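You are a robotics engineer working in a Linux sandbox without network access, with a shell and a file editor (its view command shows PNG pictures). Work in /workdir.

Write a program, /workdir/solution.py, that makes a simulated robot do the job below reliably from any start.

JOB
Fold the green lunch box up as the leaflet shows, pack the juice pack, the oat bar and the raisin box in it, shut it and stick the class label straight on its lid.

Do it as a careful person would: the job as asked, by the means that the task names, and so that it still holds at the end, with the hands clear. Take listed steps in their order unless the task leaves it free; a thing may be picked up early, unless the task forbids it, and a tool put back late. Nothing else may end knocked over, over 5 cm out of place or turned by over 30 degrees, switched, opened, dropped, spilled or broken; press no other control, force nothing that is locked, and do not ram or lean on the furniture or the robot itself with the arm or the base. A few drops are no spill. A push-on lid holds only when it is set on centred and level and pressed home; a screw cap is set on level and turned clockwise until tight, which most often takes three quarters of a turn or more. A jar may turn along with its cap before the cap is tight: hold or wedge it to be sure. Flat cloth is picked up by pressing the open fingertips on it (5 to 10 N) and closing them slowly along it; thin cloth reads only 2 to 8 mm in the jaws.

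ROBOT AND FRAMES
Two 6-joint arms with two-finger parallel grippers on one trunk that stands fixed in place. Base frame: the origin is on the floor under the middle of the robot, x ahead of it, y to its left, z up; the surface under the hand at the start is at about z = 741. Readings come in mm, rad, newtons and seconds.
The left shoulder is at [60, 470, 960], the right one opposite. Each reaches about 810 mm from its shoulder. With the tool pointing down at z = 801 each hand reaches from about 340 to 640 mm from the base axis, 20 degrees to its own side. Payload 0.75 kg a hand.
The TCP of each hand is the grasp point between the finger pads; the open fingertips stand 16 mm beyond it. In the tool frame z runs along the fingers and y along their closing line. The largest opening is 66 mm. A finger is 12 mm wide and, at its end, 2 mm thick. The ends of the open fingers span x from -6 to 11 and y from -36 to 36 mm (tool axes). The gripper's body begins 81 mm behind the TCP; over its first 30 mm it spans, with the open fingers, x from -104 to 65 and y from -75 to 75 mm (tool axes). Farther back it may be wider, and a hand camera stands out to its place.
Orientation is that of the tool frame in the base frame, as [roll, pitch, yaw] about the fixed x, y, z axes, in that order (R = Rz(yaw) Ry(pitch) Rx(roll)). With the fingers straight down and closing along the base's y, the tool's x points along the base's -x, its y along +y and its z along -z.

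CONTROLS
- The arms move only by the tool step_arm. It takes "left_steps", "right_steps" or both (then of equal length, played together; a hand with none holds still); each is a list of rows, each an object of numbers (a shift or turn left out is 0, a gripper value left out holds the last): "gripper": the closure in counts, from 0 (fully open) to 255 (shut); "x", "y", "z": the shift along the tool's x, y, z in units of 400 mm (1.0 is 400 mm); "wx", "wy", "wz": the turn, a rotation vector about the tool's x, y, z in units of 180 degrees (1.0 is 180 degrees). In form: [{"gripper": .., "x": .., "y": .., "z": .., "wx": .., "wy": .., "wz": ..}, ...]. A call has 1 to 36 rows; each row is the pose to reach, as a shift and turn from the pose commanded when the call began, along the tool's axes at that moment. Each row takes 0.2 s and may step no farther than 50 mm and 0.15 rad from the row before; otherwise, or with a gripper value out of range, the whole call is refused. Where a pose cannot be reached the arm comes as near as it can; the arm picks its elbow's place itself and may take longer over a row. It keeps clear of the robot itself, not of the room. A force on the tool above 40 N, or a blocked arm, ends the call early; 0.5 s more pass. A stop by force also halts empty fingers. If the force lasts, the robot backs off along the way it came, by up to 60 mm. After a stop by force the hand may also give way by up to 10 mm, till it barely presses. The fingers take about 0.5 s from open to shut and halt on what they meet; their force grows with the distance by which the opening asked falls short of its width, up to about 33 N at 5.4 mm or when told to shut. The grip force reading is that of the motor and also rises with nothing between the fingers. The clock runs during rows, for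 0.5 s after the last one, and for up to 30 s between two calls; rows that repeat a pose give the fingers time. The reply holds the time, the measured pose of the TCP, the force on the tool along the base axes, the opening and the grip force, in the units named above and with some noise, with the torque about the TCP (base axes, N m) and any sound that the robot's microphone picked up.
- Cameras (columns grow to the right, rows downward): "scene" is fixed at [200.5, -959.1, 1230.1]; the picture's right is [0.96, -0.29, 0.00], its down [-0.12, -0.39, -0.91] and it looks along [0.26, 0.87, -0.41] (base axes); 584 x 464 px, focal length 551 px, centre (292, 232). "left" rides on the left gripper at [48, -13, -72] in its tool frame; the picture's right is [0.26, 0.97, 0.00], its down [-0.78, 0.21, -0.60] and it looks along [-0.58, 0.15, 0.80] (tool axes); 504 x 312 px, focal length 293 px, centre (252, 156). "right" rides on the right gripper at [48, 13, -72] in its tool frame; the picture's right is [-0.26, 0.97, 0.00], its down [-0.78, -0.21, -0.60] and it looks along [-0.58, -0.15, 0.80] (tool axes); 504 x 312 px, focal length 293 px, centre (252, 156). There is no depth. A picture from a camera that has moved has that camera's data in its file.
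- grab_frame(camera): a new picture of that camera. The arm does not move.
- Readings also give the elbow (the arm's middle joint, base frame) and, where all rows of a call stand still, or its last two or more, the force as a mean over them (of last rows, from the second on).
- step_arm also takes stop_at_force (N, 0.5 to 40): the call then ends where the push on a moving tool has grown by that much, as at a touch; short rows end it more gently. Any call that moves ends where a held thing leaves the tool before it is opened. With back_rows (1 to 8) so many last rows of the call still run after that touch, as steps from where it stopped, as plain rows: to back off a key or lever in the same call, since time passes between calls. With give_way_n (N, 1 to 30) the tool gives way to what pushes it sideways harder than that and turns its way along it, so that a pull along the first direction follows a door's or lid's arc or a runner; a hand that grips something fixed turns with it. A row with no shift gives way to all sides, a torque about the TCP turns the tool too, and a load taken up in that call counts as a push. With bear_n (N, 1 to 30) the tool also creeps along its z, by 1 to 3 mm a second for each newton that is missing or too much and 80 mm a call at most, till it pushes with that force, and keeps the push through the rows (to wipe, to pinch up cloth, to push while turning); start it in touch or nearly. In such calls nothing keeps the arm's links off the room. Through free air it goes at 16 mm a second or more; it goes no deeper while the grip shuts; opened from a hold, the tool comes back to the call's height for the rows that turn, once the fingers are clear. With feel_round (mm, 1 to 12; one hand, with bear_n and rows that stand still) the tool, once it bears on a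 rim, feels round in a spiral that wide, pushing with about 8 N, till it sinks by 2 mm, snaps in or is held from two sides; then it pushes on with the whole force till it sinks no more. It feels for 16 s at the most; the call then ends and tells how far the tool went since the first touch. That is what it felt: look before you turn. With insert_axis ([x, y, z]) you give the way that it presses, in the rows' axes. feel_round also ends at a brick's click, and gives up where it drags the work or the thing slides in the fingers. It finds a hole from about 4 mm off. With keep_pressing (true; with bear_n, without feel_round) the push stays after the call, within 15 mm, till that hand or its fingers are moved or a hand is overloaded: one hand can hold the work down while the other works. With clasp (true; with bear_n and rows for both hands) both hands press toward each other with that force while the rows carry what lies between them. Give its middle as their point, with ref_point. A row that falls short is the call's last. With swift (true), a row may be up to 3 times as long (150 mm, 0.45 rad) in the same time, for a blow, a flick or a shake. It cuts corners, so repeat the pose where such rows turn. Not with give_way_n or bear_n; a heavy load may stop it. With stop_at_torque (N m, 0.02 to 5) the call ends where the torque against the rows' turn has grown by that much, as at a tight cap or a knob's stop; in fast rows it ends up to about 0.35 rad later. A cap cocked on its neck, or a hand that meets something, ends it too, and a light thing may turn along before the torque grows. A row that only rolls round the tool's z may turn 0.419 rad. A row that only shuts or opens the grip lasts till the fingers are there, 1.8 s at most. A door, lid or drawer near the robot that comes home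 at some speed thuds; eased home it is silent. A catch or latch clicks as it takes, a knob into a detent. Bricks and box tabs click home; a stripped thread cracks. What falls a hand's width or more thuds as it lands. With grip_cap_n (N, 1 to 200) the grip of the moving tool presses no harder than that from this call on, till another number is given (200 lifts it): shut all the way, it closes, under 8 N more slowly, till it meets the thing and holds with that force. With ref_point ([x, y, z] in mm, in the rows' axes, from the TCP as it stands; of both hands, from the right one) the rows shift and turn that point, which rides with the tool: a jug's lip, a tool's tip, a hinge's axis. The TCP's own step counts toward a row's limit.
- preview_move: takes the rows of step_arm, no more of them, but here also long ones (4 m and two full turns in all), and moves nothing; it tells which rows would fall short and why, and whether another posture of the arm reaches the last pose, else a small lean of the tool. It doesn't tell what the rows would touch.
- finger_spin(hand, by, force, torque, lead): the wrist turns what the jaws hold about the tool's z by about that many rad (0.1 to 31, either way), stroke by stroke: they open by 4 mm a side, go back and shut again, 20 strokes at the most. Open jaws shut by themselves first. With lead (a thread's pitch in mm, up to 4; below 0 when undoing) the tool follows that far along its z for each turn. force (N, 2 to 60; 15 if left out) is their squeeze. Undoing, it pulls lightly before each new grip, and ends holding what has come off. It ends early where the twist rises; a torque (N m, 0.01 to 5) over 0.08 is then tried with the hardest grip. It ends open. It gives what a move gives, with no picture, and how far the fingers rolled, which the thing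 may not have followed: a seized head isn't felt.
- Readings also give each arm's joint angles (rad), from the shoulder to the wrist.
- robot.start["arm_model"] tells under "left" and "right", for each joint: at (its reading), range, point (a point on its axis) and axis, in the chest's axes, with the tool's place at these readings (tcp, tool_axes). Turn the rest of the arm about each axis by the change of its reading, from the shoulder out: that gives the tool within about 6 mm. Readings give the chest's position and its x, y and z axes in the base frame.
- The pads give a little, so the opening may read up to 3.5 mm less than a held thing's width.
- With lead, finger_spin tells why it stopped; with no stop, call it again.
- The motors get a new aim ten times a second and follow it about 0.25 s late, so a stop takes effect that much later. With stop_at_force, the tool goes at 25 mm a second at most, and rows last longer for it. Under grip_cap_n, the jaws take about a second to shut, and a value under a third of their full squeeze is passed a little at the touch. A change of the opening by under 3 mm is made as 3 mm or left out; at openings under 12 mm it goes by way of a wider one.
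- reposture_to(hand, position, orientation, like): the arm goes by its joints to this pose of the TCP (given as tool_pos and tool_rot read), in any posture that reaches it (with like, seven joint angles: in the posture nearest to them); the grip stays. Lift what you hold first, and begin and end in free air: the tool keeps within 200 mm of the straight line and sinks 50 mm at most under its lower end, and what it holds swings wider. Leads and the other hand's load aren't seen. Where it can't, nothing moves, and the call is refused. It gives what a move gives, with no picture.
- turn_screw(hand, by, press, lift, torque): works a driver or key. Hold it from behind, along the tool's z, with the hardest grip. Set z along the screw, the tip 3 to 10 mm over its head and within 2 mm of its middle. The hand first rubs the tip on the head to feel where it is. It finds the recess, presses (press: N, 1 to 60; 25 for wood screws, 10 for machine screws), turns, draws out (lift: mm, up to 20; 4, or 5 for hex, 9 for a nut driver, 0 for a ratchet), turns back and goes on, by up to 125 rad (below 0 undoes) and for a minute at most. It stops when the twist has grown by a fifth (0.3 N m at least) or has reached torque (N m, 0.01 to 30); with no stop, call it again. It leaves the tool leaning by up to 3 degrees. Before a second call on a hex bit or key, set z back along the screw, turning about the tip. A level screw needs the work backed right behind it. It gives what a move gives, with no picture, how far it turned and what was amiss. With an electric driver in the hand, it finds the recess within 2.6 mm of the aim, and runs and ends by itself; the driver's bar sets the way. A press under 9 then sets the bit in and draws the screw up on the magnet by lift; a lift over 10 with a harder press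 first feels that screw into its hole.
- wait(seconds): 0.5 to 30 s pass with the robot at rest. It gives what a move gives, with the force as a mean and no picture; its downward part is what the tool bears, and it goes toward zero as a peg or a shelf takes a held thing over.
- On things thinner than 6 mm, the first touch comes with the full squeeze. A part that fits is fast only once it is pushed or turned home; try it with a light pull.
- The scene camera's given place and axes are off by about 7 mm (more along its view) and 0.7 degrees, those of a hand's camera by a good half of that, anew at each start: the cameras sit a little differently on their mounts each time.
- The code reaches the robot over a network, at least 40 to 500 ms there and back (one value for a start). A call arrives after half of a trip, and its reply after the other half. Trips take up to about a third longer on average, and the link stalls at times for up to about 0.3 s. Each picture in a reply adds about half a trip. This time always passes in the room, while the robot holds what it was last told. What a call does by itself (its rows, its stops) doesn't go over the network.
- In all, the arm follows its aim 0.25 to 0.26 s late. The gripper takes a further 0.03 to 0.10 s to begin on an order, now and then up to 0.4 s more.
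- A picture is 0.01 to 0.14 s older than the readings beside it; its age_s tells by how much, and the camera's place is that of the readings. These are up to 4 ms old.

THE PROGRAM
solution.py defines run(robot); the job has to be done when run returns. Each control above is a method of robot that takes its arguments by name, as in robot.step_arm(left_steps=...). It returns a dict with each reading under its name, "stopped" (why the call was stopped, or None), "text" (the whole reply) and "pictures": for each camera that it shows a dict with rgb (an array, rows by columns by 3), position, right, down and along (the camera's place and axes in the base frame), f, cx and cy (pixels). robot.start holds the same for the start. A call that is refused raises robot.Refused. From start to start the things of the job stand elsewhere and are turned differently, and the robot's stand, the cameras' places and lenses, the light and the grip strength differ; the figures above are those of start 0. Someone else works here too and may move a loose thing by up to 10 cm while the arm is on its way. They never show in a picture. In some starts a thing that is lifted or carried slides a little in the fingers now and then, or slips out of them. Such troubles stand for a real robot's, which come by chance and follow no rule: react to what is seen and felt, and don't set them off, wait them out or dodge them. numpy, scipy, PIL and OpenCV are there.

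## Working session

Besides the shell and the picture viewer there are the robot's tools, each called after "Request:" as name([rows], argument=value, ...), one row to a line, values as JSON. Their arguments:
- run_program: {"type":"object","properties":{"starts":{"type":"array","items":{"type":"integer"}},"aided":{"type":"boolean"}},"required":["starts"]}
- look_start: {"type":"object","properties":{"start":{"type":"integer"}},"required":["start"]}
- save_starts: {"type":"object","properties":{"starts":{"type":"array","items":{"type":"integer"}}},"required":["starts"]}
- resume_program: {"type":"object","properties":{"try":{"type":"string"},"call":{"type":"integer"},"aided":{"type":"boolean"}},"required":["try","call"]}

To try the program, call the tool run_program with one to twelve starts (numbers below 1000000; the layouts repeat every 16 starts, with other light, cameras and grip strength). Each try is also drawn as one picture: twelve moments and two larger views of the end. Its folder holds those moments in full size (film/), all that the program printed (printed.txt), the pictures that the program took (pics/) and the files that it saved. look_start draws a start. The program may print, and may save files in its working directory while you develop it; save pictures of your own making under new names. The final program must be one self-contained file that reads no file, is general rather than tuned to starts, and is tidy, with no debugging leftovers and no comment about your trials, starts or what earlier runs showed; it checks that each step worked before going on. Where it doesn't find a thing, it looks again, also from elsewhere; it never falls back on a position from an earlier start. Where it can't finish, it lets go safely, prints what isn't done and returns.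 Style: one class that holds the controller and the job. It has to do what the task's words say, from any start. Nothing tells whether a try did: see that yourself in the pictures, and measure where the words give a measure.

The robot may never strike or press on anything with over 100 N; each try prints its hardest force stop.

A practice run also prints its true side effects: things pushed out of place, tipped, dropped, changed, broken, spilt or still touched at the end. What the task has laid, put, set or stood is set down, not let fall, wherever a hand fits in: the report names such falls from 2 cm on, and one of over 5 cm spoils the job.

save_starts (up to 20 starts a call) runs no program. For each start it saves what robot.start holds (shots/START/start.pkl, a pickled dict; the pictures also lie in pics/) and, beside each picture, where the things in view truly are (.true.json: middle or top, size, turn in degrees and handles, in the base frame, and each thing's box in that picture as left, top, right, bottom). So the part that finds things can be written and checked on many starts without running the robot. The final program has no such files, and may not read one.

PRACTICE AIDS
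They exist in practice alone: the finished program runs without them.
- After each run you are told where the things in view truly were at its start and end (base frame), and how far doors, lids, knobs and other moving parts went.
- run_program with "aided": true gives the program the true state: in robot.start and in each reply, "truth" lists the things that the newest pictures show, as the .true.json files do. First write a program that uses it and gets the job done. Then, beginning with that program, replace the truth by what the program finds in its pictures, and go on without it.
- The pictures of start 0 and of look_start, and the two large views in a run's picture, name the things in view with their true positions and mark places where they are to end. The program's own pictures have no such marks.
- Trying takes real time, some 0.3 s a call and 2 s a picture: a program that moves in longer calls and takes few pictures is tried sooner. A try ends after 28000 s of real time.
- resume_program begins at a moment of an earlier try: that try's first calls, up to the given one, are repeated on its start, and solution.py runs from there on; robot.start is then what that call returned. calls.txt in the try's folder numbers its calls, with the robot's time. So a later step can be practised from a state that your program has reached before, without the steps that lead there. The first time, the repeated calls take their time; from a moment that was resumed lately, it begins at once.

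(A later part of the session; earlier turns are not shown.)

Request:
run_program(starts=[1,10,11,21,26,27,30,31], aided=true)

```text
start 1: the program ran to its end; ended at 1650 s after 838 calls; force stops 0; side effects: none; picture: runs/128_start1/film.png
truly, at the start (base frame, mm): green lunch box middle [406.0, 114.0, 748.0], turned 100.0 degrees; juice pack middle [401.0, -222.0, 762.0], turned -45.0 degrees; green lunch box inside top [402.0, 113.0, 750.0], turned 100.0 degrees; oat bar middle [571.0, -125.0, 755.0], turned -66.0 degrees; raisin box middle [315.0, -150.0, 756.0], turned -80.0 degrees; class label middle [277.0, 546.0, 822.0], turned -69.0 degrees; green lunch box right outer wall middle [385.0, 240.0, 748.0], turned to -0.0 degrees (shut 90.0, open 0.0); green lunch box right back ear middle [306.0, 217.0, 748.0], turned to 0.0 degrees (shut 90.0, open 0.0); green lunch box right wall top middle [379.0, 271.0, 748.0], turned to 0.0 degrees (shut 90.0, open 0.0); green lunch box right inner wall middle [374.0, 303.0, 748.0], turned to 0.0 degrees (shut 90.0, open 0.0); green lunch box right front ear middle [467.0, 244.0, 748.0], turned to -0.0 degrees (shut 90.0, open 0.0); green lunch box back wall middle [324.0, 100.0, 748.0], turned to -0.0 degrees (shut 90.0, open 0.0); green lunch box front wall middle [488.0, 128.0, 748.0], turned to 0.0 degrees (shut 90.0, open 0.0); green lunch box right lid wing middle [225.0, 193.0, 748.0], turned to 0.0 degrees (shut 90.0, open 0.0); green lunch box left lid wing middle [261.0, -20.0, 748.0], turned to 0.0 degrees (shut 90.0, open 0.0); green lunch box lid middle [244.0, 86.0, 748.0], turned to -0.0 degrees (shut 90.0, open 0.0)
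truly, at the end (base frame, mm): green lunch box middle [358.0, 146.0, 748.0], turned -101.0 degrees; juice pack middle [349.0, 86.0, 765.0], turned -96.0 degrees; oat bar middle [353.0, 145.0, 758.0], turned -95.0 degrees; raisin box middle [369.0, 196.0, 759.0], turned 84.0 degrees; class label middle [277.0, 546.0, 822.0], turned -69.0 degrees; label feeder middle [317.0, 561.0, 784.0], turned -69.0 degrees; green lunch box left outer wall middle [377.0, 243.0, 777.0], turned to 89.5 degrees (shut 90.0, open 0.0); green lunch box left inner wall middle [375.0, 236.0, 778.0], turned to 95.6 degrees (shut 90.0, open 0.0); green lunch box tuck flap middle [316.0, 154.0, 861.0], turned to 80.8 degrees (shut 90.0, open 0.0); green lunch box lid middle [373.0, 143.0, 842.0], turned to 47.6 degrees (shut 90.0, open 0.0); leaflet middle [609.0, 384.0, 879.0], turned -56.0 degrees; green lunch box front wall middle [305.0, 156.0, 777.0], turned to 90.0 degrees (shut 90.0, open 0.0); green lunch box back wall middle [411.0, 135.0, 777.0], turned to 89.7 degrees (shut 90.0, open 0.0)
truly, parts that move: green lunch box right outer wall turns from 90 (shut) to 0 (open) degrees: -0 at the start, -9.4 to 92.2 on the way, 89.6 at the end; green lunch box right back ear turns from 90 (shut) to 0 (open) degrees: 0 at the start, -7.7 to 127.9 on the way, 89.5 at the end; green lunch box right wall top turns from 90 (shut) to 0 (open) degrees: 0 at the start, 0 to 79.4 on the way, 77.7 at the end; green lunch box right inner wall turns from 90 (shut) to 0 (open) degrees: 0 at the start, 0 to 121.9 on the way, 101.4 at the end; green lunch box right front ear turns from 90 (shut) to 0 (open) degrees: -0 at the start, -2.3 to 142.3 on the way, 89.5 at the end; green lunch box back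 wall turns from 90 (shut) to 0 (open) degrees: -0 at the start, -0 to 139.8 on the way, 89.7 at the end; green lunch box front wall turns from 90 (shut) to 0 (open) degrees: 0 at the start, 0 to 136.7 on the way, 90 at the end; green lunch box right lid wing turns from 90 (shut) to 0 (open) degrees: 0 at the start, -0.3 to 142.2 on the way, 87.8 at the end

start 10: the program ran to its end; ended at 1774 s after 813 calls; force stops 0; side effects: none; picture: runs/128_start10/film.png
truly, at the start (base frame, mm): green lunch box middle [195.0, 639.0, 743.0], turned -23.0 degrees; juice pack middle [663.0, 507.0, 757.0], turned -70.0 degrees; green lunch box inside top [197.0, 642.0, 745.0], turned -23.0 degrees; oat bar middle [500.0, 650.0, 750.0], turned 118.0 degrees; raisin box middle [487.0, 450.0, 751.0], turned 134.0 degrees; class label middle [19.0, 917.0, 817.0], turned -7.0 degrees; green lunch box right front ear middle [272.0, 517.0, 743.0], turned to -0.0 degrees (shut 90.0, open 0.0); green lunch box right inner wall middle [371.0, 563.0, 743.0], turned to 0.0 degrees (shut 90.0, open 0.0); green lunch box right wall top middle [342.0, 576.0, 743.0], turned to 0.0 degrees (shut 90.0, open 0.0); green lunch box right outer wall middle [312.0, 588.0, 743.0], turned to -0.0 degrees (shut 90.0, open 0.0); green lunch box front wall middle [163.0, 563.0, 743.0], turned to 0.0 degrees (shut 90.0, open 0.0); green lunch box right back ear middle [337.0, 667.0, 743.0], turned to 0.0 degrees (shut 90.0, open 0.0)
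truly, at the end (base frame, mm): class label middle [368.0, 620.0, 800.0], turned 84.0 degrees; green lunch box left wall top middle [348.0, 517.0, 802.0], turned to 82.2 degrees (shut 90.0, open 0.0); green lunch box left lid wing middle [349.0, 525.0, 778.0], turned to 89.0 degrees (shut 90.0, open 0.0); green lunch box left outer wall middle [348.0, 514.0, 772.0], turned to 89.6 degrees (shut 90.0, open 0.0); green lunch box left inner wall middle [349.0, 521.0, 774.0], turned to 97.0 degrees (shut 90.0, open 0.0); green lunch box lid middle [360.0, 611.0, 799.0], turned to 91.5 degrees (shut 90.0, open 0.0); green lunch box back wall middle [307.0, 618.0, 772.0], turned to 91.0 degrees (shut 90.0, open 0.0); green lunch box tuck flap middle [411.0, 605.0, 771.0], turned to 88.0 degrees (shut 90.0, open 0.0); green lunch box front wall middle [414.0, 605.0, 772.0], turned to 89.3 degrees (shut 90.0, open 0.0); green lunch box right wall top middle [372.0, 706.0, 801.0], turned to 84.3 degrees (shut 90.0, open 0.0); green lunch box right lid wing middle [370.0, 698.0, 778.0], turned to 89.0 degrees (shut 90.0, open 0.0); green lunch box right inner wall middle [371.0, 702.0, 773.0], turned to 94.9 degrees (shut 90.0, open 0.0); green lunch box right outer wall middle [372.0, 709.0, 772.0], turned to 89.5 degrees (shut 90.0, open 0.0)
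truly, parts that move: green lunch box right front ear turns from 90 (shut) to 0 (open) degrees: -0 at the start, -16.8 to 139.9 on the way, 89.5 at the end; green lunch box right inner wall turns from 90 (shut) to 0 (open) degrees: 0 at the start, 0 to 99.8 on the way, 94.9 at the end; green lunch box right wall top turns from 90 (shut) to 0 (open) degrees: 0 at the start, 0 to 98.2 on the way, 84.3 at the end; green lunch box right outer wall turns from 90 (shut) to 0 (open) degrees: -0 at the start, -0.7 to 91.8 on the way, 89.5 at the end; green lunch box front wall turns from 90 (shut) to 0 (open) degrees: 0 at the start, -1.8 to 142.9 on the way, 89.3 at the end; green lunch box right back ear turns from 90 (shut) to 0 (open) degrees: 0 at the start, -1.3 to 128.6 on the way, 89.5 at the end; green lunch box back wall turns from 90 (shut) to 0 (open) degrees: -0 at the start, -0.1 to 139.9 on the way, 91 at the end; green lunch box left front ear turns from 90 (shut) to 0 (open) degrees: -0 at the start, -13.6 to 144.1 on the way, 89.5 at the end

start 11: the program ran to its end; ended at 1836 s after 998 calls; force stops 0; side effects: none; picture: runs/128_start11/film.png
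truly, at the start (base frame, mm): green lunch box middle [377.0, -28.0, 735.0], turned -81.0 degrees; juice pack middle [428.0, -304.0, 749.0], turned -70.0 degrees; green lunch box inside top [381.0, -27.0, 737.0], turned -81.0 degrees; oat bar middle [562.0, -238.0, 742.0], turned -161.0 degrees; raisin box middle [548.0, -399.0, 743.0], turned 58.0 degrees; class label middle [521.0, 297.0, 809.0], turned -50.0 degrees; green lunch box left outer wall middle [357.0, 98.0, 735.0], turned to -0.0 degrees (shut 90.0, open 0.0); green lunch box left wall top middle [352.0, 130.0, 735.0], turned to 0.0 degrees (shut 90.0, open 0.0); green lunch box left inner wall middle [347.0, 161.0, 735.0], turned to 0.0 degrees (shut 90.0, open 0.0); green lunch box left front ear middle [278.0, 77.0, 735.0], turned to -0.0 degrees (shut 90.0, open 0.0); green lunch box right inner wall middle [406.0, -217.0, 735.0], turned to 0.0 degrees (shut 90.0, open 0.0); green lunch box left back ear middle [439.0, 102.0, 735.0], turned to 0.0 degrees (shut 90.0, open 0.0); green lunch box right wall top middle [401.0, -186.0, 735.0], turned to 0.0 degrees (shut 90.0, open 0.0); green lunch box front wall middle [295.0, -41.0, 735.0], turned to 0.0 degrees (shut 90.0, open 0.0); green lunch box right outer wall middle [396.0, -154.0, 735.0], turned to -0.0 degrees (shut 90.0, open 0.0); green lunch box right front ear middle [314.0, -158.0, 735.0], turned to -0.0 degrees (shut 90.0, open 0.0)
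truly, at the end (base frame, mm): class label middle [439.0, 60.0, 793.0], turned -134.0 degrees; label feeder middle [554.0, 324.0, 771.0], turned -50.0 degrees
truly, parts that move: green lunch box left outer wall turns from 90 (shut) to 0 (open) degrees: -0 at the start, -0 to 91.4 on the way, 89.6 at the end; green lunch box left wall top turns from 90 (shut) to 0 (open) degrees: 0 at the start, 0 to 97.9 on the way, 83.6 at the end; green lunch box left inner wall turns from 90 (shut) to 0 (open) degrees: 0 at the start, 0 to 99.7 on the way, 95.6 at the end; green lunch box left front ear turns from 90 (shut) to 0 (open) degrees: -0 at the start, -16.8 to 139.5 on the way, 89.5 at the end; green lunch box right inner wall turns from 90 (shut) to 0 (open) degrees: 0 at the start, 0 to 110.8 on the way, 96.7 at the end; green lunch box left back ear turns from 90 (shut) to 0 (open) degrees: 0 at the start, -1.2 to 129.1 on the way, 89.5 at the end; green lunch box right wall top turns from 90 (shut) to 0 (open) degrees: 0 at the start, 0 to 85 on the way, 82.6 at the end; green lunch box front wall turns from 90 (shut) to 0 (open) degrees: 0 at the start, 0 to 144 on the way, 89.3 at the end

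start 21: the program ran to its end; ended at 950 s after 491 calls; force stops 1, the hardest at 40 N; side effects: none; picture: runs/128_start21/film.png
truly, at the start (base frame, mm): green lunch box middle [339.0, 361.0, 749.0], turned -39.0 degrees; juice pack middle [656.0, 225.0, 763.0], turned 80.0 degrees; green lunch box inside top [341.0, 365.0, 751.0], turned -39.0 degrees; oat bar middle [691.0, 366.0, 756.0], turned -83.0 degrees; raisin box middle [554.0, 603.0, 757.0], turned -116.0 degrees; class label middle [141.0, 721.0, 823.0], turned -24.0 degrees; label feeder middle [158.0, 760.0, 785.0], turned -24.0 degrees; green lunch box right front ear middle [379.0, 223.0, 749.0], turned to -0.0 degrees (shut 90.0, open 0.0); green lunch box front wall middle [286.0, 298.0, 749.0], turned to 0.0 degrees (shut 90.0, open 0.0); green lunch box right inner wall middle [487.0, 240.0, 749.0], turned to 0.0 degrees (shut 90.0, open 0.0); green lunch box right wall top middle [462.0, 260.0, 749.0], turned to 0.0 degrees (shut 90.0, open 0.0); green lunch box right outer wall middle [437.0, 280.0, 749.0], turned to -0.0 degrees (shut 90.0, open 0.0); green lunch box left lid wing middle [360.0, 558.0, 749.0], turned to 0.0 degrees (shut 90.0, open 0.0); leaflet middle [560.0, 798.0, 880.0], turned -28.0 degrees; green lunch box left inner wall middle [191.0, 483.0, 749.0], turned to 0.0 degrees (shut 90.0, open 0.0)
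truly, at the end (base frame, mm): green lunch box middle [384.0, 597.0, 749.0], turned 110.0 degrees; juice pack middle [656.0, 225.0, 763.0], turned 80.0 degrees; green lunch box inside top [380.0, 595.0, 751.0], turned 110.0 degrees; oat bar middle [699.0, 368.0, 756.0], turned -81.0 degrees; raisin box middle [554.0, 608.0, 757.0], turned -111.0 degrees; green lunch box tuck flap middle [218.0, 537.0, 893.0], turned to 0.0 degrees (shut 90.0, open 0.0); green lunch box left lid wing middle [302.0, 452.0, 834.0], turned to 0.3 degrees (shut 90.0, open 0.0); green lunch box lid middle [266.0, 554.0, 834.0], turned to -0.5 degrees (shut 90.0, open 0.0); green lunch box left back ear middle [367.0, 478.0, 784.0], turned to 61.9 degrees (shut 90.0, open 0.0); green lunch box right lid wing middle [228.0, 655.0, 834.0], turned to -1.2 degrees (shut 90.0, open 0.0); green lunch box back wall middle [315.0, 572.0, 772.0], turned to 50.0 degrees (shut 90.0, open 0.0); green lunch box left inner wall middle [438.0, 448.0, 794.0], turned to 61.8 degrees (shut 90.0, open 0.0); green lunch box left front ear middle [450.0, 517.0, 780.0], turned to 83.8 degrees (shut 90.0, open 0.0); green lunch box left wall top middle [437.0, 448.0, 764.0], turned to 19.6 degrees (shut 90.0, open 0.0); green lunch box left outer wall middle [427.0, 477.0, 756.0], turned to 12.7 degrees (shut 90.0, open 0.0); green lunch box right back ear middle [298.0, 673.0, 785.0], turned to 76.5 degrees (shut 90.0, open 0.0)
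truly, parts that move: green lunch box right front ear turns from 90 (shut) to 0 (open) degrees: -0 at the start, -36.7 to 140.7 on the way, 82.5 at the end; green lunch box front wall turns from 90 (shut) to 0 (open) degrees: 0 at the start, -2 to 150.3 on the way, 80.8 at the end; green lunch box right inner wall turns from 90 (shut) to 0 (open) degrees: 0 at the start, 0 to 1.3 on the way, 0.8 at the end; green lunch box right wall top turns from 90 (shut) to 0 (open) degrees: 0 at the start, 0 to 4.7 on the way, 0.7 at the end; green lunch box right outer wall turns from 90 (shut) to 0 (open) degrees: -0 at the start, -3.9 to 91.8 on the way, 44.6 at the end; green lunch box left lid wing turns from 90 (shut) to 0 (open) degrees: 0 at the start, 0 to 0.3 on the way, 0.3 at the end; green lunch box left inner wall turns from 90 (shut) to 0 (open) degrees: 0 at the start, 0 to 110.1 on the way, 61.8 at the end; green lunch box left back ear turns from 90 (shut) to 0 (open) degrees: 0 at the start, 0 to 130.3 on the way, 61.9 at the end

start 26: the program ran to its end; ended at 1906 s after 1018 calls; force stops 0; side effects: none; picture: runs/128_start26/film.png
truly, at the start (base frame, mm): green lunch box middle [265.0, 114.0, 735.0], turned -68.0 degrees; juice pack middle [503.0, -309.0, 748.0], turned -115.0 degrees; green lunch box inside top [269.0, 116.0, 736.0], turned -68.0 degrees; oat bar middle [488.0, -93.0, 742.0], turned 72.0 degrees; raisin box middle [338.0, -225.0, 742.0], turned 89.0 degrees; class label middle [337.0, 435.0, 809.0], turned -52.0 degrees; green lunch box right inner wall middle [336.0, -64.0, 735.0], turned to 0.0 degrees (shut 90.0, open 0.0); green lunch box right wall top middle [324.0, -34.0, 735.0], turned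 to 0.0 degrees (shut 90.0, open 0.0); green lunch box right outer wall middle [312.0, -4.0, 735.0], turned to -0.0 degrees (shut 90.0, open 0.0); green lunch box right front ear middle [233.0, -26.0, 735.0], turned to -0.0 degrees (shut 90.0, open 0.0); green lunch box right back ear middle [385.0, 34.0, 735.0], turned to 0.0 degrees (shut 90.0, open 0.0); green lunch box back wall middle [342.0, 145.0, 735.0], turned to -0.0 degrees (shut 90.0, open 0.0); green lunch box left back ear middle [297.0, 255.0, 735.0], turned to 0.0 degrees (shut 90.0, open 0.0); green lunch box lid middle [418.0, 175.0, 735.0], turned to -0.0 degrees (shut 90.0, open 0.0); green lunch box left outer wall middle [218.0, 233.0, 735.0], turned to -0.0 degrees (shut 90.0, open 0.0); green lunch box right lid wing middle [459.0, 75.0, 735.0], turned to 0.0 degrees (shut 90.0, open 0.0)
truly, at the end (base frame, mm): class label middle [414.0, 102.0, 793.0], turned -172.0 degrees; label feeder middle [371.0, 462.0, 771.0], turned -52.0 degrees
truly, parts that move: green lunch box right inner wall turns from 90 (shut) to 0 (open) degrees: 0 at the start, 0 to 115.4 on the way, 96.7 at the end; green lunch box right wall top turns from 90 (shut) to 0 (open) degrees: 0 at the start, 0 to 84.1 on the way, 82.6 at the end; green lunch box right outer wall turns from 90 (shut) to 0 (open) degrees: -0 at the start, -6.1 to 92.1 on the way, 89.6 at the end; green lunch box right front ear turns from 90 (shut) to 0 (open) degrees: -0 at the start, -15.2 to 133.8 on the way, 89.5 at the end; green lunch box right back ear turns from 90 (shut) to 0 (open) degrees: 0 at the start, -5.3 to 128.9 on the way, 89.5 at the end; green lunch box back wall turns from 90 (shut) to 0 (open) degrees: -0 at the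 start, -0.1 to 140 on the way, 91 at the end; green lunch box left back ear turns from 90 (shut) to 0 (open) degrees: 0 at the start, -1.3 to 130.8 on the way, 89.5 at the end; green lunch box lid turns from 90 (shut) to 0 (open) degrees: -0 at the start, -1.2 to 91.5 on the way, 91.5 at the end

start 27: the program ran to its end; ended at 1750 s after 852 calls; force stops 0; side effects: none; picture: runs/128_start27/film.png
truly, at the start (base frame, mm): green lunch box middle [477.0, -22.0, 749.0], turned -81.0 degrees; juice pack middle [528.0, -298.0, 763.0], turned -70.0 degrees; green lunch box inside top [480.0, -21.0, 751.0], turned -81.0 degrees; oat bar middle [662.0, -232.0, 756.0], turned -161.0 degrees; raisin box middle [648.0, -392.0, 757.0], turned 58.0 degrees; class label middle [621.0, 303.0, 823.0], turned -50.0 degrees; green lunch box left front ear middle [377.0, 83.0, 749.0], turned to -0.0 degrees (shut 90.0, open 0.0); green lunch box front wall middle [395.0, -35.0, 749.0], turned to 0.0 degrees (shut 90.0, open 0.0); green lunch box left outer wall middle [457.0, 104.0, 749.0], turned to -0.0 degrees (shut 90.0, open 0.0); green lunch box left wall top middle [452.0, 136.0, 749.0], turned to 0.0 degrees (shut 90.0, open 0.0); green lunch box left inner wall middle [447.0, 168.0, 749.0], turned to 0.0 degrees (shut 90.0, open 0.0); green lunch box right front ear middle [414.0, -152.0, 749.0], turned to -0.0 degrees (shut 90.0, open 0.0); green lunch box left back ear middle [539.0, 108.0, 749.0], turned to 0.0 degrees (shut 90.0, open 0.0); green lunch box back wall middle [559.0, -9.0, 749.0], turned to -0.0 degrees (shut 90.0, open 0.0); green lunch box right outer wall middle [496.0, -148.0, 749.0], turned to -0.0 degrees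 (shut 90.0, open 0.0)
truly, at the end (base frame, mm): class label middle [472.0, -61.0, 807.0], turned -87.0 degrees; green lunch box right wall top middle [477.0, -144.0, 808.0], turned to 84.6 degrees (shut 90.0, open 0.0)
truly, parts that move: green lunch box left front ear turns from 90 (shut) to 0 (open) degrees: -0 at the start, -16.8 to 140.2 on the way, 89.5 at the end; green lunch box front wall turns from 90 (shut) to 0 (open) degrees: 0 at the start, 0 to 143.9 on the way, 89.3 at the end; green lunch box left outer wall turns from 90 (shut) to 0 (open) degrees: -0 at the start, -0 to 92 on the way, 89.6 at the end; green lunch box left wall top turns from 90 (shut) to 0 (open) degrees: 0 at the start, 0 to 84.1 on the way, 82.6 at the end; green lunch box left inner wall turns from 90 (shut) to 0 (open) degrees: 0 at the start, -0.1 to 112 on the way, 96.7 at the end; green lunch box right front ear turns from 90 (shut) to 0 (open) degrees: -0 at the start, -18.5 to 141.5 on the way, 87.1 at the end; green lunch box left back ear turns from 90 (shut) to 0 (open) degrees: 0 at the start, -1.3 to 128.4 on the way, 89.5 at the end; green lunch box back wall turns from 90 (shut) to 0 (open) degrees: -0 at the start, -0.1 to 140 on the way, 91.1 at the end

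start 30: the program ran to its end; ended at 2090 s after 942 calls; force stops 0; side effects: none; picture: runs/128_start30/film.png
truly, at the start (base frame, mm): green lunch box middle [330.0, -94.0, 749.0], turned -124.0 degrees; juice pack middle [326.0, -523.0, 762.0], turned -129.0 degrees; green lunch box inside top [333.0, -96.0, 750.0], turned -124.0 degrees; oat bar middle [260.0, -400.0, 756.0], turned -66.0 degrees; raisin box middle [447.0, -398.0, 756.0], turned -7.0 degrees; class label middle [598.0, 250.0, 822.0], turned -118.0 degrees; green lunch box front wall middle [261.0, -47.0, 749.0], turned to 0.0 degrees (shut 90.0, open 0.0); green lunch box left front ear middle [328.0, 50.0, 749.0], turned to -0.0 degrees (shut 90.0, open 0.0); green lunch box right front ear middle [196.0, -146.0, 749.0], turned to -0.0 degrees (shut 90.0, open 0.0); green lunch box left outer wall middle [401.0, 12.0, 749.0], turned to -0.0 degrees (shut 90.0, open 0.0); green lunch box back wall middle [399.0, -140.0, 749.0], turned to -0.0 degrees (shut 90.0, open 0.0); green lunch box right outer wall middle [258.0, -199.0, 749.0], turned to -0.0 degrees (shut 90.0, open 0.0); green lunch box left wall top middle [419.0, 39.0, 749.0], turned to 0.0 degrees (shut 90.0, open 0.0); green lunch box right wall top middle [240.0, -226.0, 749.0], turned to 0.0 degrees (shut 90.0, open 0.0); green lunch box left back ear middle [464.0, -41.0, 749.0], turned to 0.0 degrees (shut 90.0, open 0.0); green lunch box left inner wall middle [437.0, 65.0, 749.0], turned to 0.0 degrees (shut 90.0, open 0.0)
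truly, at the end (base frame, mm): class label middle [456.0, -5.0, 806.0], turned -54.0 degrees
truly, parts that move: green lunch box front wall turns from 90 (shut) to 0 (open) degrees: 0 at the start, 0 to 144.2 on the way, 89.4 at the end; green lunch box left front ear turns from 90 (shut) to 0 (open) degrees: -0 at the start, -19.8 to 140.1 on the way, 89.5 at the end; green lunch box right front ear turns from 90 (shut) to 0 (open) degrees: -0 at the start, -17.3 to 142.9 on the way, 89.5 at the end; green lunch box left outer wall turns from 90 (shut) to 0 (open) degrees: -0 at the start, -3.8 to 90.9 on the way, 89.6 at the end; green lunch box back wall turns from 90 (shut) to 0 (open) degrees: -0 at the start, -0 to 139.5 on the way, 91.1 at the end; green lunch box right outer wall turns from 90 (shut) to 0 (open) degrees: -0 at the start, -10.1 to 91.9 on the way, 89.7 at the end; green lunch box left wall top turns from 90 (shut) to 0 (open) degrees: 0 at the start, 0 to 94 on the way, 82.3 at the end; green lunch box right wall top turns from 90 (shut) to 0 (open) degrees: 0 at the start, 0 to 79.4 on the way, 77.8 at the end

start 31: the program ran to its end; ended at 1975 s after 917 calls; force stops 0; side effects: none; picture: runs/128_start31/film.png
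truly, at the start (base frame, mm): green lunch box middle [494.0, 127.0, 739.0], turned 27.0 degrees; juice pack middle [631.0, -200.0, 753.0], turned -176.0 degrees; green lunch box inside top [492.0, 130.0, 741.0], turned 27.0 degrees; oat bar middle [519.0, -164.0, 746.0], turned 36.0 degrees; raisin box middle [420.0, -191.0, 747.0], turned 137.0 degrees; class label middle [418.0, 470.0, 813.0], turned -73.0 degrees; green lunch box left lid wing middle [323.0, 225.0, 739.0], turned to 0.0 degrees (shut 90.0, open 0.0); green lunch box left back ear middle [351.0, 146.0, 739.0], turned to 0.0 degrees (shut 90.0, open 0.0); green lunch box lid middle [420.0, 274.0, 739.0], turned to -0.0 degrees (shut 90.0, open 0.0); green lunch box back wall middle [457.0, 201.0, 739.0], turned to -0.0 degrees (shut 90.0, open 0.0); green lunch box tuck flap middle [385.0, 343.0, 739.0], turned to -0.0 degrees (shut 90.0, open 0.0); green lunch box left outer wall middle [380.0, 69.0, 739.0], turned to -0.0 degrees (shut 90.0, open 0.0); green lunch box left wall top middle [351.0, 55.0, 739.0], turned to 0.0 degrees (shut 90.0, open 0.0); green lunch box left inner wall middle [323.0, 41.0, 739.0], turned to 0.0 degrees (shut 90.0, open 0.0); green lunch box right lid wing middle [517.0, 323.0, 739.0], turned to 0.0 degrees (shut 90.0, open 0.0); green lunch box right back ear middle [563.0, 253.0, 739.0], turned to 0.0 degrees (shut 90.0, open 0.0)
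truly, at the end (base frame, mm): class label middle [483.0, 103.0, 797.0], turned 141.0 degrees; label feeder middle [459.0, 483.0, 775.0], turned -73.0 degrees; green lunch box left wall top middle [396.0, 166.0, 798.0], turned to 82.3 degrees (shut 90.0, open 0.0); green lunch box left outer wall middle [393.0, 168.0, 768.0], turned to 89.6 degrees (shut 90.0, open 0.0); green lunch box left lid wing middle [403.0, 161.0, 774.0], turned to 89.0 degrees (shut 90.0, open 0.0); green lunch box left inner wall middle [399.0, 163.0, 770.0], turned to 96.9 degrees (shut 90.0, open 0.0)
truly, parts that move: green lunch box left lid wing turns from 90 (shut) to 0 (open) degrees: 0 at the start, -0.4 to 142.3 on the way, 89 at the end; green lunch box left back ear turns from 90 (shut) to 0 (open) degrees: 0 at the start, -1.3 to 109.4 on the way, 89.5 at the end; green lunch box lid turns from 90 (shut) to 0 (open) degrees: -0 at the start, -2.6 to 91.5 on the way, 91.2 at the end; green lunch box back wall turns from 90 (shut) to 0 (open) degrees: -0 at the start, -0 to 139.5 on the way, 91.3 at the end; green lunch box tuck flap turns from 90 (shut) to 0 (open) degrees: -0 at the start, -4 to 129.3 on the way, 88.3 at the end; green lunch box left outer wall turns from 90 (shut) to 0 (open) degrees: -0 at the start, -4.9 to 91.4 on the way, 89.6 at the end; green lunch box left wall top turns from 90 (shut) to 0 (open) degrees: 0 at the start, -0.1 to 83.9 on the way, 82.3 at the end; green lunch box left inner wall turns from 90 (shut) to 0 (open) degrees: 0 at the start, 0 to 122.4 on the way, 96.9 at the end
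```

```bash
cd /workdir/dev; ./sum.sh 128
```

```text
# 128_start1: lift-rfe drag f f lift-lbe lift-lbe f f f f f take-jp set-jpa take-ob set-oba take-rb slide b lfe rfe slide lbe lo lo slide rbe ro ro drag right lock-rw slide lock-lw slide take-jp pack-jp take-rb pack-rb take-ob pack-ob lw rw lw rw slide rw f shut 
find0 9 feeder 70 0.85 [21.8  8.5 -9.8] 2
Setback in folding the box: the fingers missed the raisin box
Setback in shutting the lid: there is no room to fold the flap
Setback in shutting the lid: there is no room to fold the flap
Setback in shutting the lid: there is no room to fold the flap
Not done: shutting the lid
# 128_start10: drag lift-rfe lift-rfe drag lift-rfe drag drag f f f take-jp set-jpa take-rb set-rba take-ob set-oba tow f lift-lbe slide b rfe slide lfe lbe rbe slide lo lo ro ro right lock-lw lock-rw take-jp pack-jp take-rb pack-rb take-ob take-ob pack-ob lw rw slide f shut take-l stick press 
find4 29 juice pack 70 0.89 [ 2.1 15.8 -0.6] 0
  ! 83 left hand out of reach, approached as far as the arm can: row 1 (row 1: the arm would meet the robot's 
find15 579 juice pack 50 0.86 [ 5.6 14.  -0.4] 0
Setback in packing the oat bar: the fingers missed the oat bar
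find22 637 oat bar 70 0.41 FAIL
  ! 680 left hand out of reach, approached as far as the arm can: row 5 (row 5: joint 5 at its end (1 is at th
The label lies on the lid, 0 degrees from straight.
# 128_start11: f f f f take-rb take-rb set-rba take-ob set-oba take-jp set-jpa lift-rfe f f tow f lift-rbe lift-rbe slide b lfe rfe slide lbe lo lo slide rbe slide ro drag drag ro right lock-rw slide lock-lw take-jp pack-jp take-rb pack-rb take-ob pack-ob lw rw slide lw rw f shut drag take-l stick press 
Setback in folding the box: the fingers missed the raisin box
find10 98 raisin box 70 0.51 FAIL
obs70 495 sr FAIL 10/12 mv 0 0  | d[-3.5 -2.4  3.2] 0.8 t0 ba=78 lid=-0 lfe=82 lbe=76 rfe=84 rbe=82 ro=64 rw=-
obs75 583 sr FAIL 7/8 mv 0 0  | d[1.5 0.6 3.3] 0.0 t1 lo=64 lw=1
obs77 664 sr FAIL 2/3 mv 0 0  | d[-0.3 -2.   2.3] 0.7 t0 fl=0 lt=84 li=96 lw=1 rt=83
obs79 675 sr FAIL 3/3 mv 0 0  | d[-1.9 -0.4  2.3] 0.8 t0 lt=84 li=96 lw=1 rt=83
obs81 697 sr FAIL 9/10 mv 0 0  | d[-0.5 -2.2  2.3] -0.1 t0 fl=0 lt=84 li=96 rt=83
obs83 708 sr FAIL 12/15 mv 0 0  | d[-1.5 -2.3  2.4] -0.2 t0 lt=84 li=96 rt=83
# 128_start21: lift-rfe lift-rfe drag lift-lfe drag f f f lift-rbe lift-rbe slide b lfe rfe slide lbe lo lo rbe ro slide ro right lock-lw right lock-lw 
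  ! 397 stopped in row 5 (left hand): the force on the tool passed its limit at 40 N (the readings are from af
obs63 425 sl FAIL 45/98 mv 0 0  | d[ 68.  -23.4   1.8] -0.5 t0 ba=50 lbe=62 lo=13 lt=18 li=59
obs64 428 sll FAIL 28/295 mv 0 0  | d[ 68.  -23.4   1.8] -0.5 t0 ba=50 lbe=62 lo=13 lt=18 li=59 ro=45 rt=1
obs67 442 sl FAIL 60/116 mv 0 0  | d[37.8 -0.2 12.8] 0.4 t6 lbe=62 lo=17 lt=12 li=40
Not done: folding the box
# 128_start26: drag drag lift-rfe drag lift-rfe f f f f take-jp set-jpa take-rb set-rba take-ob set-oba tow f slide f lift-rbe lift-rbe slide b rfe slide lfe lbe lo lo slide rbe slide ro slide ro right lock-rw slide lock-lw take-jp pack-jp take-rb take-rb pack-rb take-ob pack-ob lw rw slide lw rw f shut drag take-l stick press 
find0 9 feeder 70 0.89 [-8.4 -9.1 -3.8] -6
find4 44 juice pack 70 0.06 FAIL
find5 48 juice pack 70 0.90 [15.6 -1.9 -1.7] -1
find9 146 juice pack 70 0.90 [16.1 -1.9 -2.4] -1
obs70 511 sr FAIL 10/11 mv 0 0  | d[  0.4 -13.    4.8] 2.1 t1 ba=78 lbe=77 rfe=82 rbe=82 ro=64
obs75 601 sr FAIL 5/5 mv 0 0  | d[ 5.5 -7.9  3.7] 1.0 t0 lfe=87 lo=64 rt=83
find15 671 juice pack 70 0.93 [ -1.1 -15.1  -3.2] -1
find16 673 juice pack 50 0.90 [ -2.1 -15.1  -3.2] -1
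# 128_start27: f f f take-rb set-rba take-jp set-jpa take-ob set-oba lift-rfe f slide f lift-rbe lift-rbe slide b lfe rfe slide rbe slide ro ro slide lbe lo lo slide right lock-lw slide lock-rw take-jp pack-jp take-rb pack-rb take-ob pack-ob lw rw slide lw rw f shut drag take-l stick press 
find22 633 oat bar 50 0.71 [-1.9 -1.8 -4.1] 2
The label lies on the lid, 1 degrees from straight.
# 128_start30: lift-lfe lift-lfe drag f f lift-rbe slide b lfe slide lbe rfe drag lo lo slide rbe ro ro drag right lock-rw slide lock-lw take-jp pack-jp take-rb pack-rb take-ob pack-ob lw rw slide lw slide slide rw f shut drag take-l stick press 
find0 9 feeder 70 0.84 [  2.4 -10.9  -2.6] 6
obs14 37 r FAIL 13/19 mv 0 0  | d[ 1.6 -1.2  3.1] 0.1 t0 
find9 63 raisin box 70 0.31 FAIL
obs64 410 sr FAIL 13/15 mv 0 0  | d[0.8 2.  3.1] 0.3 t1 ba=74 lbe=76 rfe=84 rbe=80 ro=64
obs69 510 sr FAIL 7/7 mv 0 0  | d[4.5 2.5 2.2] -0.6 t0 lo=64 lw=0 rt=78
obs71 589 sr FAIL 1/2 mv 0 0  | d[1.8 2.9 2.3] -0.2 t0 lw=0 rt=78 ri=101
obs73 600 sr FAIL 1/2 mv 0 0  | d[1.2 2.  2.4] -0.7 t0 fl=0 lw=0 rt=78 ri=101
obs75 622 sr FAIL 10/11 mv 0 0  | d[1.6 3.6 2.5] 0.2 t0 lw=0 rt=78
# 128_start31: f f f f f f take-jp set-jpa take-rb set-rba take-ob set-oba drag lift-lfe lift-lfe tow f tow f f lift-rbe slide b lfe rfe slide rbe slide ro ro slide slide lbe lo lo slide slide right lock-lw lock-rw take-jp pack-jp take-rb pack-rb take-ob pack-ob slide rw slide lw f shut drag take-l stick press 
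find9 96 juice pack 50 0.74 [ 1.9 -0.2 -1.2] 1
Setback in packing the raisin box: stopped in row 10 (right hand): the held thing left the tool; the commanded
The label lies on the lid, 0 degrees from straight.
```

```bash
cd /workdir; awk '/pack oat bar/{f=1} f' runs/128_start1/out.txt | cut -c1-170 | head -90
```

```text
DO 662 t1286 pack oat bar r -2 @348 55 3 r599/-58
obs73 673 srr ok 176/182 mv 3 -0  | d[-0.6 -1.1  3.2] -0.2 t0 lt=84 li=96 rt=78 ri=101
  items jui [55.  5. 22.] 0 t0; rai [-52.  14.  16.] 0 t0; oat [-3.  3. 15.] 1 t0;
obs74 678 sl ok 94/97 mv 1 0  | d[-0.9 -0.6  3.1] -0.3 t0 lt=84 li=96
DO 674 t1313 fold left wing l 118 15 1 @349 58 3 r503/58
obs75 685 sl ok 93/99 mv 3 -1  | d[-0.3 -1.2  3.1] 0.3 t0 fl=-0 lt=84 li=96
  = 687 t1336 w66.0 p0 box -0 -1 0 0 lw=70
obs76 690 sl ok 102/106 mv 0 0  | d[-0.3 -1.4  3.1] 0.2 t0 fl=-0 lt=84 rt=78 ri=101
DO 687 t1343 fold right wing l 105 0 -1 @346 59 3 r500/58
obs77 700 sll ok 133/146 mv 85 -46 fl:-1 rw:27 | d[ 1.9 -1.9  3.1] -0.4 t0 lid=-1 lt=84 lw=69 rt=78 ri=101 rw=25
  = 702 t1373 w65.7 p0 box 2 -2 0 0 rw=25
obs78 705 sl ok 119/128 mv 1 -0  | d[ 1.4 -1.2  3.1] -0.3 t0 lid=-1 lt=84 li=96 rt=78
DO 702 t1384 fold left wing l 142 48 1 @329 142 -44 r424/7
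obs79 712 sl ok 133/139 mv 2 2  | d[ 0.9 -2.   3.2] -0.4 t0 lid=-1 lt=84 li=96 rt=78
  = 714 t1406 w66.0 p0 box 1 -2 0 0 lw=83
obs80 718 sl ok 145/154 mv 1 0  | d[ 1.3 -2.4  3.1] -0.5 t0 lid=-1 lt=84 rt=78 ri=101
DO 714 t1416 fold right wing l 105 0 1 @331 142 -42 r425/9
obs81 725 sl ok 156/169 mv 2 -1  | d[ 1.6 -1.1  3.1] 0.2 t0 lt=84 rt=78 ri=101
  = 727 t1439 w66.0 p0 box 2 -1 0 0 rw=61
obs82 730 sl ok 92/97 mv 1 0  | d[ 1.8 -1.6  3.1] 0.1 t0 lt=84 rt=78 ri=101
DO 727 t1449 slide box l [90 90] 28 0 1 @331 144 -42 r423/8
obs83 737 sl ok 100/141 mv 1 2 fr:93 | d[ 3.5 -0.2  3.1] -0.6 t0 fr=90 rt=78 ri=101
obs84 740 sll ok 147/173 mv 0 0 fr:91 | d[ 3.6 -0.3  3.2] -0.7 t0 lt=84 rt=78 ri=101
obs85 743 sll ok 232/280 mv 0 -0  | d[ 3.4 -0.2  3.2] -0.7 t0 fr=90 lt=84 li=96 rt=78 ri=101
obs86 747 sl ok 140/149 mv 1 -0  | d[ 4.4 -0.5  3.5] -0.3 t0 fr=90 lt=84 li=96 rt=78 ri=101 rw=61
DO 744 t1483 fold right wing l 146 60 1 @351 145 -101 r436/-53
obs87 754 sl ok 144/153 mv 6 -5 rw:84 | d[ 3.  -0.3  3.6] -0.6 t0 fr=90 fl=-1 lt=84 li=96 rt=78 ri=101
  = 756 t1506 w65.7 p0 box 3 -0 -1 0 rw=84
obs88 759 sl ok 125/142 mv 2 0  | d[3.9 1.6 3.6] -0.7 t0 fr=90 lt=84 li=96 rt=78 ri=101
DO 756 t1514 fold flap l 100 0 -1 @356 149 -105 r436/-58
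obs89 766 sl ok 84/95 mv 14 3 fl:53 | d[3.4 1.4 3.5] -0.6 t0 fr=90 lt=84 li=96 rt=78 ri=101
  = 768 t1536 w65.7 p0 box 3 1 -1 0 ba=91 fl=53
obs90 771 sl ok 123/130 mv 1 0  | d[4.5 1.2 3.5] -0.7 t0 fr=90 lt=84 li=96 rt=78 ri=101
DO 768 t1542 shut lid l 0 0 -1 @370 149 -102 r446/-56
  > 775 t1546 w55.8 p0 box 5 1 -1 0 lid=5 fl=68
  > 777 t1548 w56.1 p0 box 5 1 -1 0 lid=8 fl=93
  > 779 t1550 w50.5 p0 box 5 1 -1 0 lid=10 fl=107
  > 781 t1551 w39.4 p0 box 4 -4 0 0 fl=114
  > 783 t1553 w40.0 p0 box 3 -12 1 0 fl=120
  > 785 t1554 w39.7 p7 box 3 -12 1 0 lid=13 fl=125
  > 787 t1556 w39.7 p7 box 4 -14 1 0 lid=19 fl=127
  > 789 t1557 w39.4 p7 box 4 -14 1 0 lid=30 lw=85
  > 791 t1558 w40.3 p10 box 4 -14 1 0 lid=34 fl=129 rw=86
  ! 792 stopped in row 5 (left hand): the held thing left the tool
  > 793 t1560 w36.3 p0 box 3 -16 1 0 lid=44 fl=135 lw=88
  > 797 t1563 w36.0 p10 box 3 -16 1 0 lid=48
  > 799 t1564 w36.3 p10 box 3 -16 1 0 lid=58 fl=137 rw=88
  > 801 t1566 w41.9 p10 box 3 -15 0 0 lid=62 fl=127
  > 803 t1568 w44.0 p10 box 4 -14 0 1 lid=59
  > 805 t1570 w44.6 p10 box 4 -13 0 3 lid=61 fl=125
  > 807 t1571 w46.2 p10 box 3 -12 0 11 lid=74 fl=122
  > 809 t1572 w46.8 p14 box 3 -12 0 11 lid=75 fl=121
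  ! 811 stopped in row 4 (left hand): the held thing left the tool
  > 812 t1582 w40.9 p0 box 5 -11 1 0 lid=55 fl=85
  > 814 t1584 w40.6 p0 box 5 -11 1 0 lid=48 fl=81
obs91 819 sll ok 225/241 mv 11 1 lid:46 fl:83 rw:86 | d[ 3.1 -0.1  3.5] 0.2 t0 fr=90 fl=81 lt=84 li=96 lw=88 rt=78 ri=101 rw=88
  = 821 t1590 w66.0 p0 box 3 -0 0 0
Setback in shutting the lid: there is no room to fold the flap
obs92 825 sl ok 199/209 mv 1 0 tip:-3 | d[ 2.7 -1.2  3.5] -0.1 t0 lid=48 fl=81 lt=84 lw=88 rt=78 ri=101 rw=88
Setback in shutting the lid: there is no room to fold the flap
obs93 830 sl ok 177/185 mv 1 0  | d[ 2.2 -1.4  3.6] -0.1 t0 lid=48 fl=81 lt=84 lw=88 rt=78 ri=101
Setback in shutting the lid: there is no room to fold the flap
obs94 835 sl ok 150/157 mv 1 -0  | d[ 1.6 -0.9  3.6] 0.1 t0 fl=81 rt=78 ri=101
Not done: shutting the lid
Not done: sticking the label on
Not done: pressing the label down
== MARK end 838 t 1649.9 cpu 167
```

```bash
cd /workdir; awk '/right back wall/{f=1} f' runs/128_start21/out.txt | cut -c1-170 | head -60
```

```text
DO 331 t697 right back wall l 32 left 1 @391 441 104 r332/109
obs57 345 sll ok 252/270 mv 3 2 ba:54 rfe:83 ro:49 | d[2.1 0.7 1.7] 0.5 t0 lbe=77 rt=1
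  = 347 t723 w65.6 p0 box 2 1 0 0 ba=54 ro=48
obs58 350 sl ok 104/109 mv 0 -0  | d[1.9 0.9 1.7] 0.5 t0 lbe=77
DO 347 t728 lock left wall l 22 1 @389 444 105 r330/110
  > 354 t734 w1.9 p0 box 3 2 1 1 lo=64 lt=4 li=4
obs59 356 sl ok 69/72 mv 3 -0 lo:63 | d[0.6 0.8 2.7] 0.7 t1 
  > 358 t738 w1.9 p0 box -3 1 0 0 lfe=90 lbe=92 lo=90 lt=21 li=28
  > 360 t740 w1.9 p8 box -3 1 0 0 lt=24
  > 362 t741 w8.4 p8 box -3 1 0 0 lfe=97 lbe=95 lt=34
  > 364 t742 w13.2 p8 box -3 1 0 0 lt=43
  > 366 t743 w17.8 p8 box -3 1 0 0 lfe=101 lbe=96 lt=40 li=39
  > 368 t745 w25.9 p8 box -1 0 0 0 lfe=96 li=42
  > 370 t747 w32.7 p8 box 1 1 0 0 lfe=92 lbe=95
  > 372 t749 w35.9 p8 box 2 1 0 0 lfe=97 lt=37 li=54
  > 374 t751 w35.6 p8 box 2 1 0 0 lfe=104 lo=92 li=58
  > 376 t754 w6.2 p8 box 3 -5 1 0 lfe=89 lbe=89 lo=87 lt=33 li=68
  > 378 t757 w6.5 p8 box 4 -7 1 0 lbe=87 lo=86 lt=36 li=65
  > 380 t761 w62.1 p8 box 4 -5 1 0 li=68
  > 382 t762 w62.1 p3 box 4 -6 1 0 lbe=85 lo=82 li=65
  > 384 t764 w62.4 p3 box 4 -6 1 0 lt=33 li=72
  > 386 t766 w62.4 p3 box 3 -7 1 0 lbe=87 lo=86 lt=25 li=87
  > 388 t768 w45.4 p3 box -2 -8 1 0 lbe=89 lo=88
  > 390 t769 w45.4 p9 box -2 -8 1 0 lfe=91 lbe=92 lo=91 li=90
  > 392 t770 w42.4 p9 box -3 -8 1 0 ba=56 lt=20 li=102
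  > 396 t773 w38.6 p14 box -3 -8 1 0 ba=58 lfe=89 lbe=89 lo=88 lt=23 li=108
  ! 397 stopped in row 5 (left hand): the force on the tool passed its limit at 40 N (the readings are from after the 
  > 398 t775 w35.6 p0 box -3 -9 1 0 lt=27
  > 400 t778 w55.4 p0 box -7 -11 1 0 lbe=87 lo=86 li=97
  > 402 t781 w55.4 p0 box -1 -14 3 0 ba=55 lfe=84 lbe=77 lo=54 lt=20 li=63
  > 404 t784 w55.4 p0 box -1 -14 3 0 lo=53
obs60 409 sll ok 172/217 mv 17 2 lo:72 | d[3.1 1.8 1.7] 0.4 t0 lo=53 lt=20 li=62 rfe=83 rt=1
obs61 412 sll ok 281/307 mv 0 0 lo:59 lt:37 li:23 | d[3.2 1.8 1.8] 0.3 t0 lbe=77 lo=53 lt=20 li=62 rfe=83 rt=1
  = 414 t799 w65.9 p0 box 3 2 0 0
obs62 417 sl ok 101/133 mv 1 -0 lo:54 lt:50 li:21 | d[2.5 1.5 1.8] 0.5 t0 lbe=77 lt=20 li=62
DO 414 t811 right back wall l 45 left 1 @404 447 108 r345/111
obs63 425 sl FAIL 45/98 mv 0 0  | d[ 68.  -23.4   1.8] -0.5 t0 ba=50 lbe=62 lo=13 lt=18 li=59
obs64 428 sll FAIL 28/295 mv 0 0  | d[ 68.  -23.4   1.8] -0.5 t0 ba=50 lbe=62 lo=13 lt=18 li=59 ro=45 rt=1
obs65 431 sll ok 331/359 mv 69 -1 ba:50 lfe:82 lbe:75 lo:10 lt:44 li:34 | d[3.2 1.7 1.8] 0.5 t0 lbe=62 lo=13 lt=18 li=59 ro=45 rt=1
  = 433 t866 w65.9 p0 box 3 2 1 0 ba=50 lbe=62 lo=13 li=59 ro=45
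obs66 436 sl ok 112/124 mv 0 0 lt:40 li:39 | d[2.9 1.8 1.8] 0.4 t0 lbe=62 lo=13 lt=18 li=59
DO 433 t871 lock left wall l 22 1 @409 517 107 r352/99
  > 440 t877 w2.7 p0 box 38 -0 0 6 ba=49 lo=17 lt=12 li=40
obs67 442 sl FAIL 60/116 mv 0 0  | d[37.8 -0.2 12.8] 0.4 t6 lbe=62 lo=17 lt=12 li=40
  > 444 t890 w2.7 p0 box 42 1 0 4 lo=35 lt=23 li=78
  > 448 t892 w9.7 p8 box 50 5 0 0 lo=32
  > 450 t894 w12.7 p8 box 51 4 0 0 lt=25 li=83
  > 452 t895 w17.3 p8 box 51 4 0 0 lo=30 li=86
  > 456 t899 w32.4 p8 box 55 4 1 0 lo=27
  > 458 t901 w36.7 p8 box 56 5 1 0 lbe=59 lo=25
  > 460 t902 w36.7 p8 box 56 5 1 0 ba=51
  > 462 t906 w6.8 p8 box 107 11 4 0 lbe=62 lo=9 lt=16 li=60
  > 464 t907 w6.8 p1 box 107 11 4 0 lo=11
  > 466 t909 w6.8 p1 box 107 11 4 0 li=57
  > 474 t919 w44.8 p1 box 105 10 4 0 li=54
  > 478 t923 w34.8 p1 box 100 8 3 0 lo=8
  > 480 t925 w2.2 p10 box 73 -0 0 0 lo=1 li=67
  > 482 t927 w65.9 p0 box 84 1 3 0 lfe=91 lo=13 lt=20 li=62
  > 484 t928 w65.9 p0 box 84 1 3 0 lfe=84
obs68 485 sl ok 118/160 mv 81 3 lbe:77 lo:16 lt:30 li:37 | d[3.2 0.8 1.8] 0.1 t0 lbe=62 lo=13 lt=20 li=62
```

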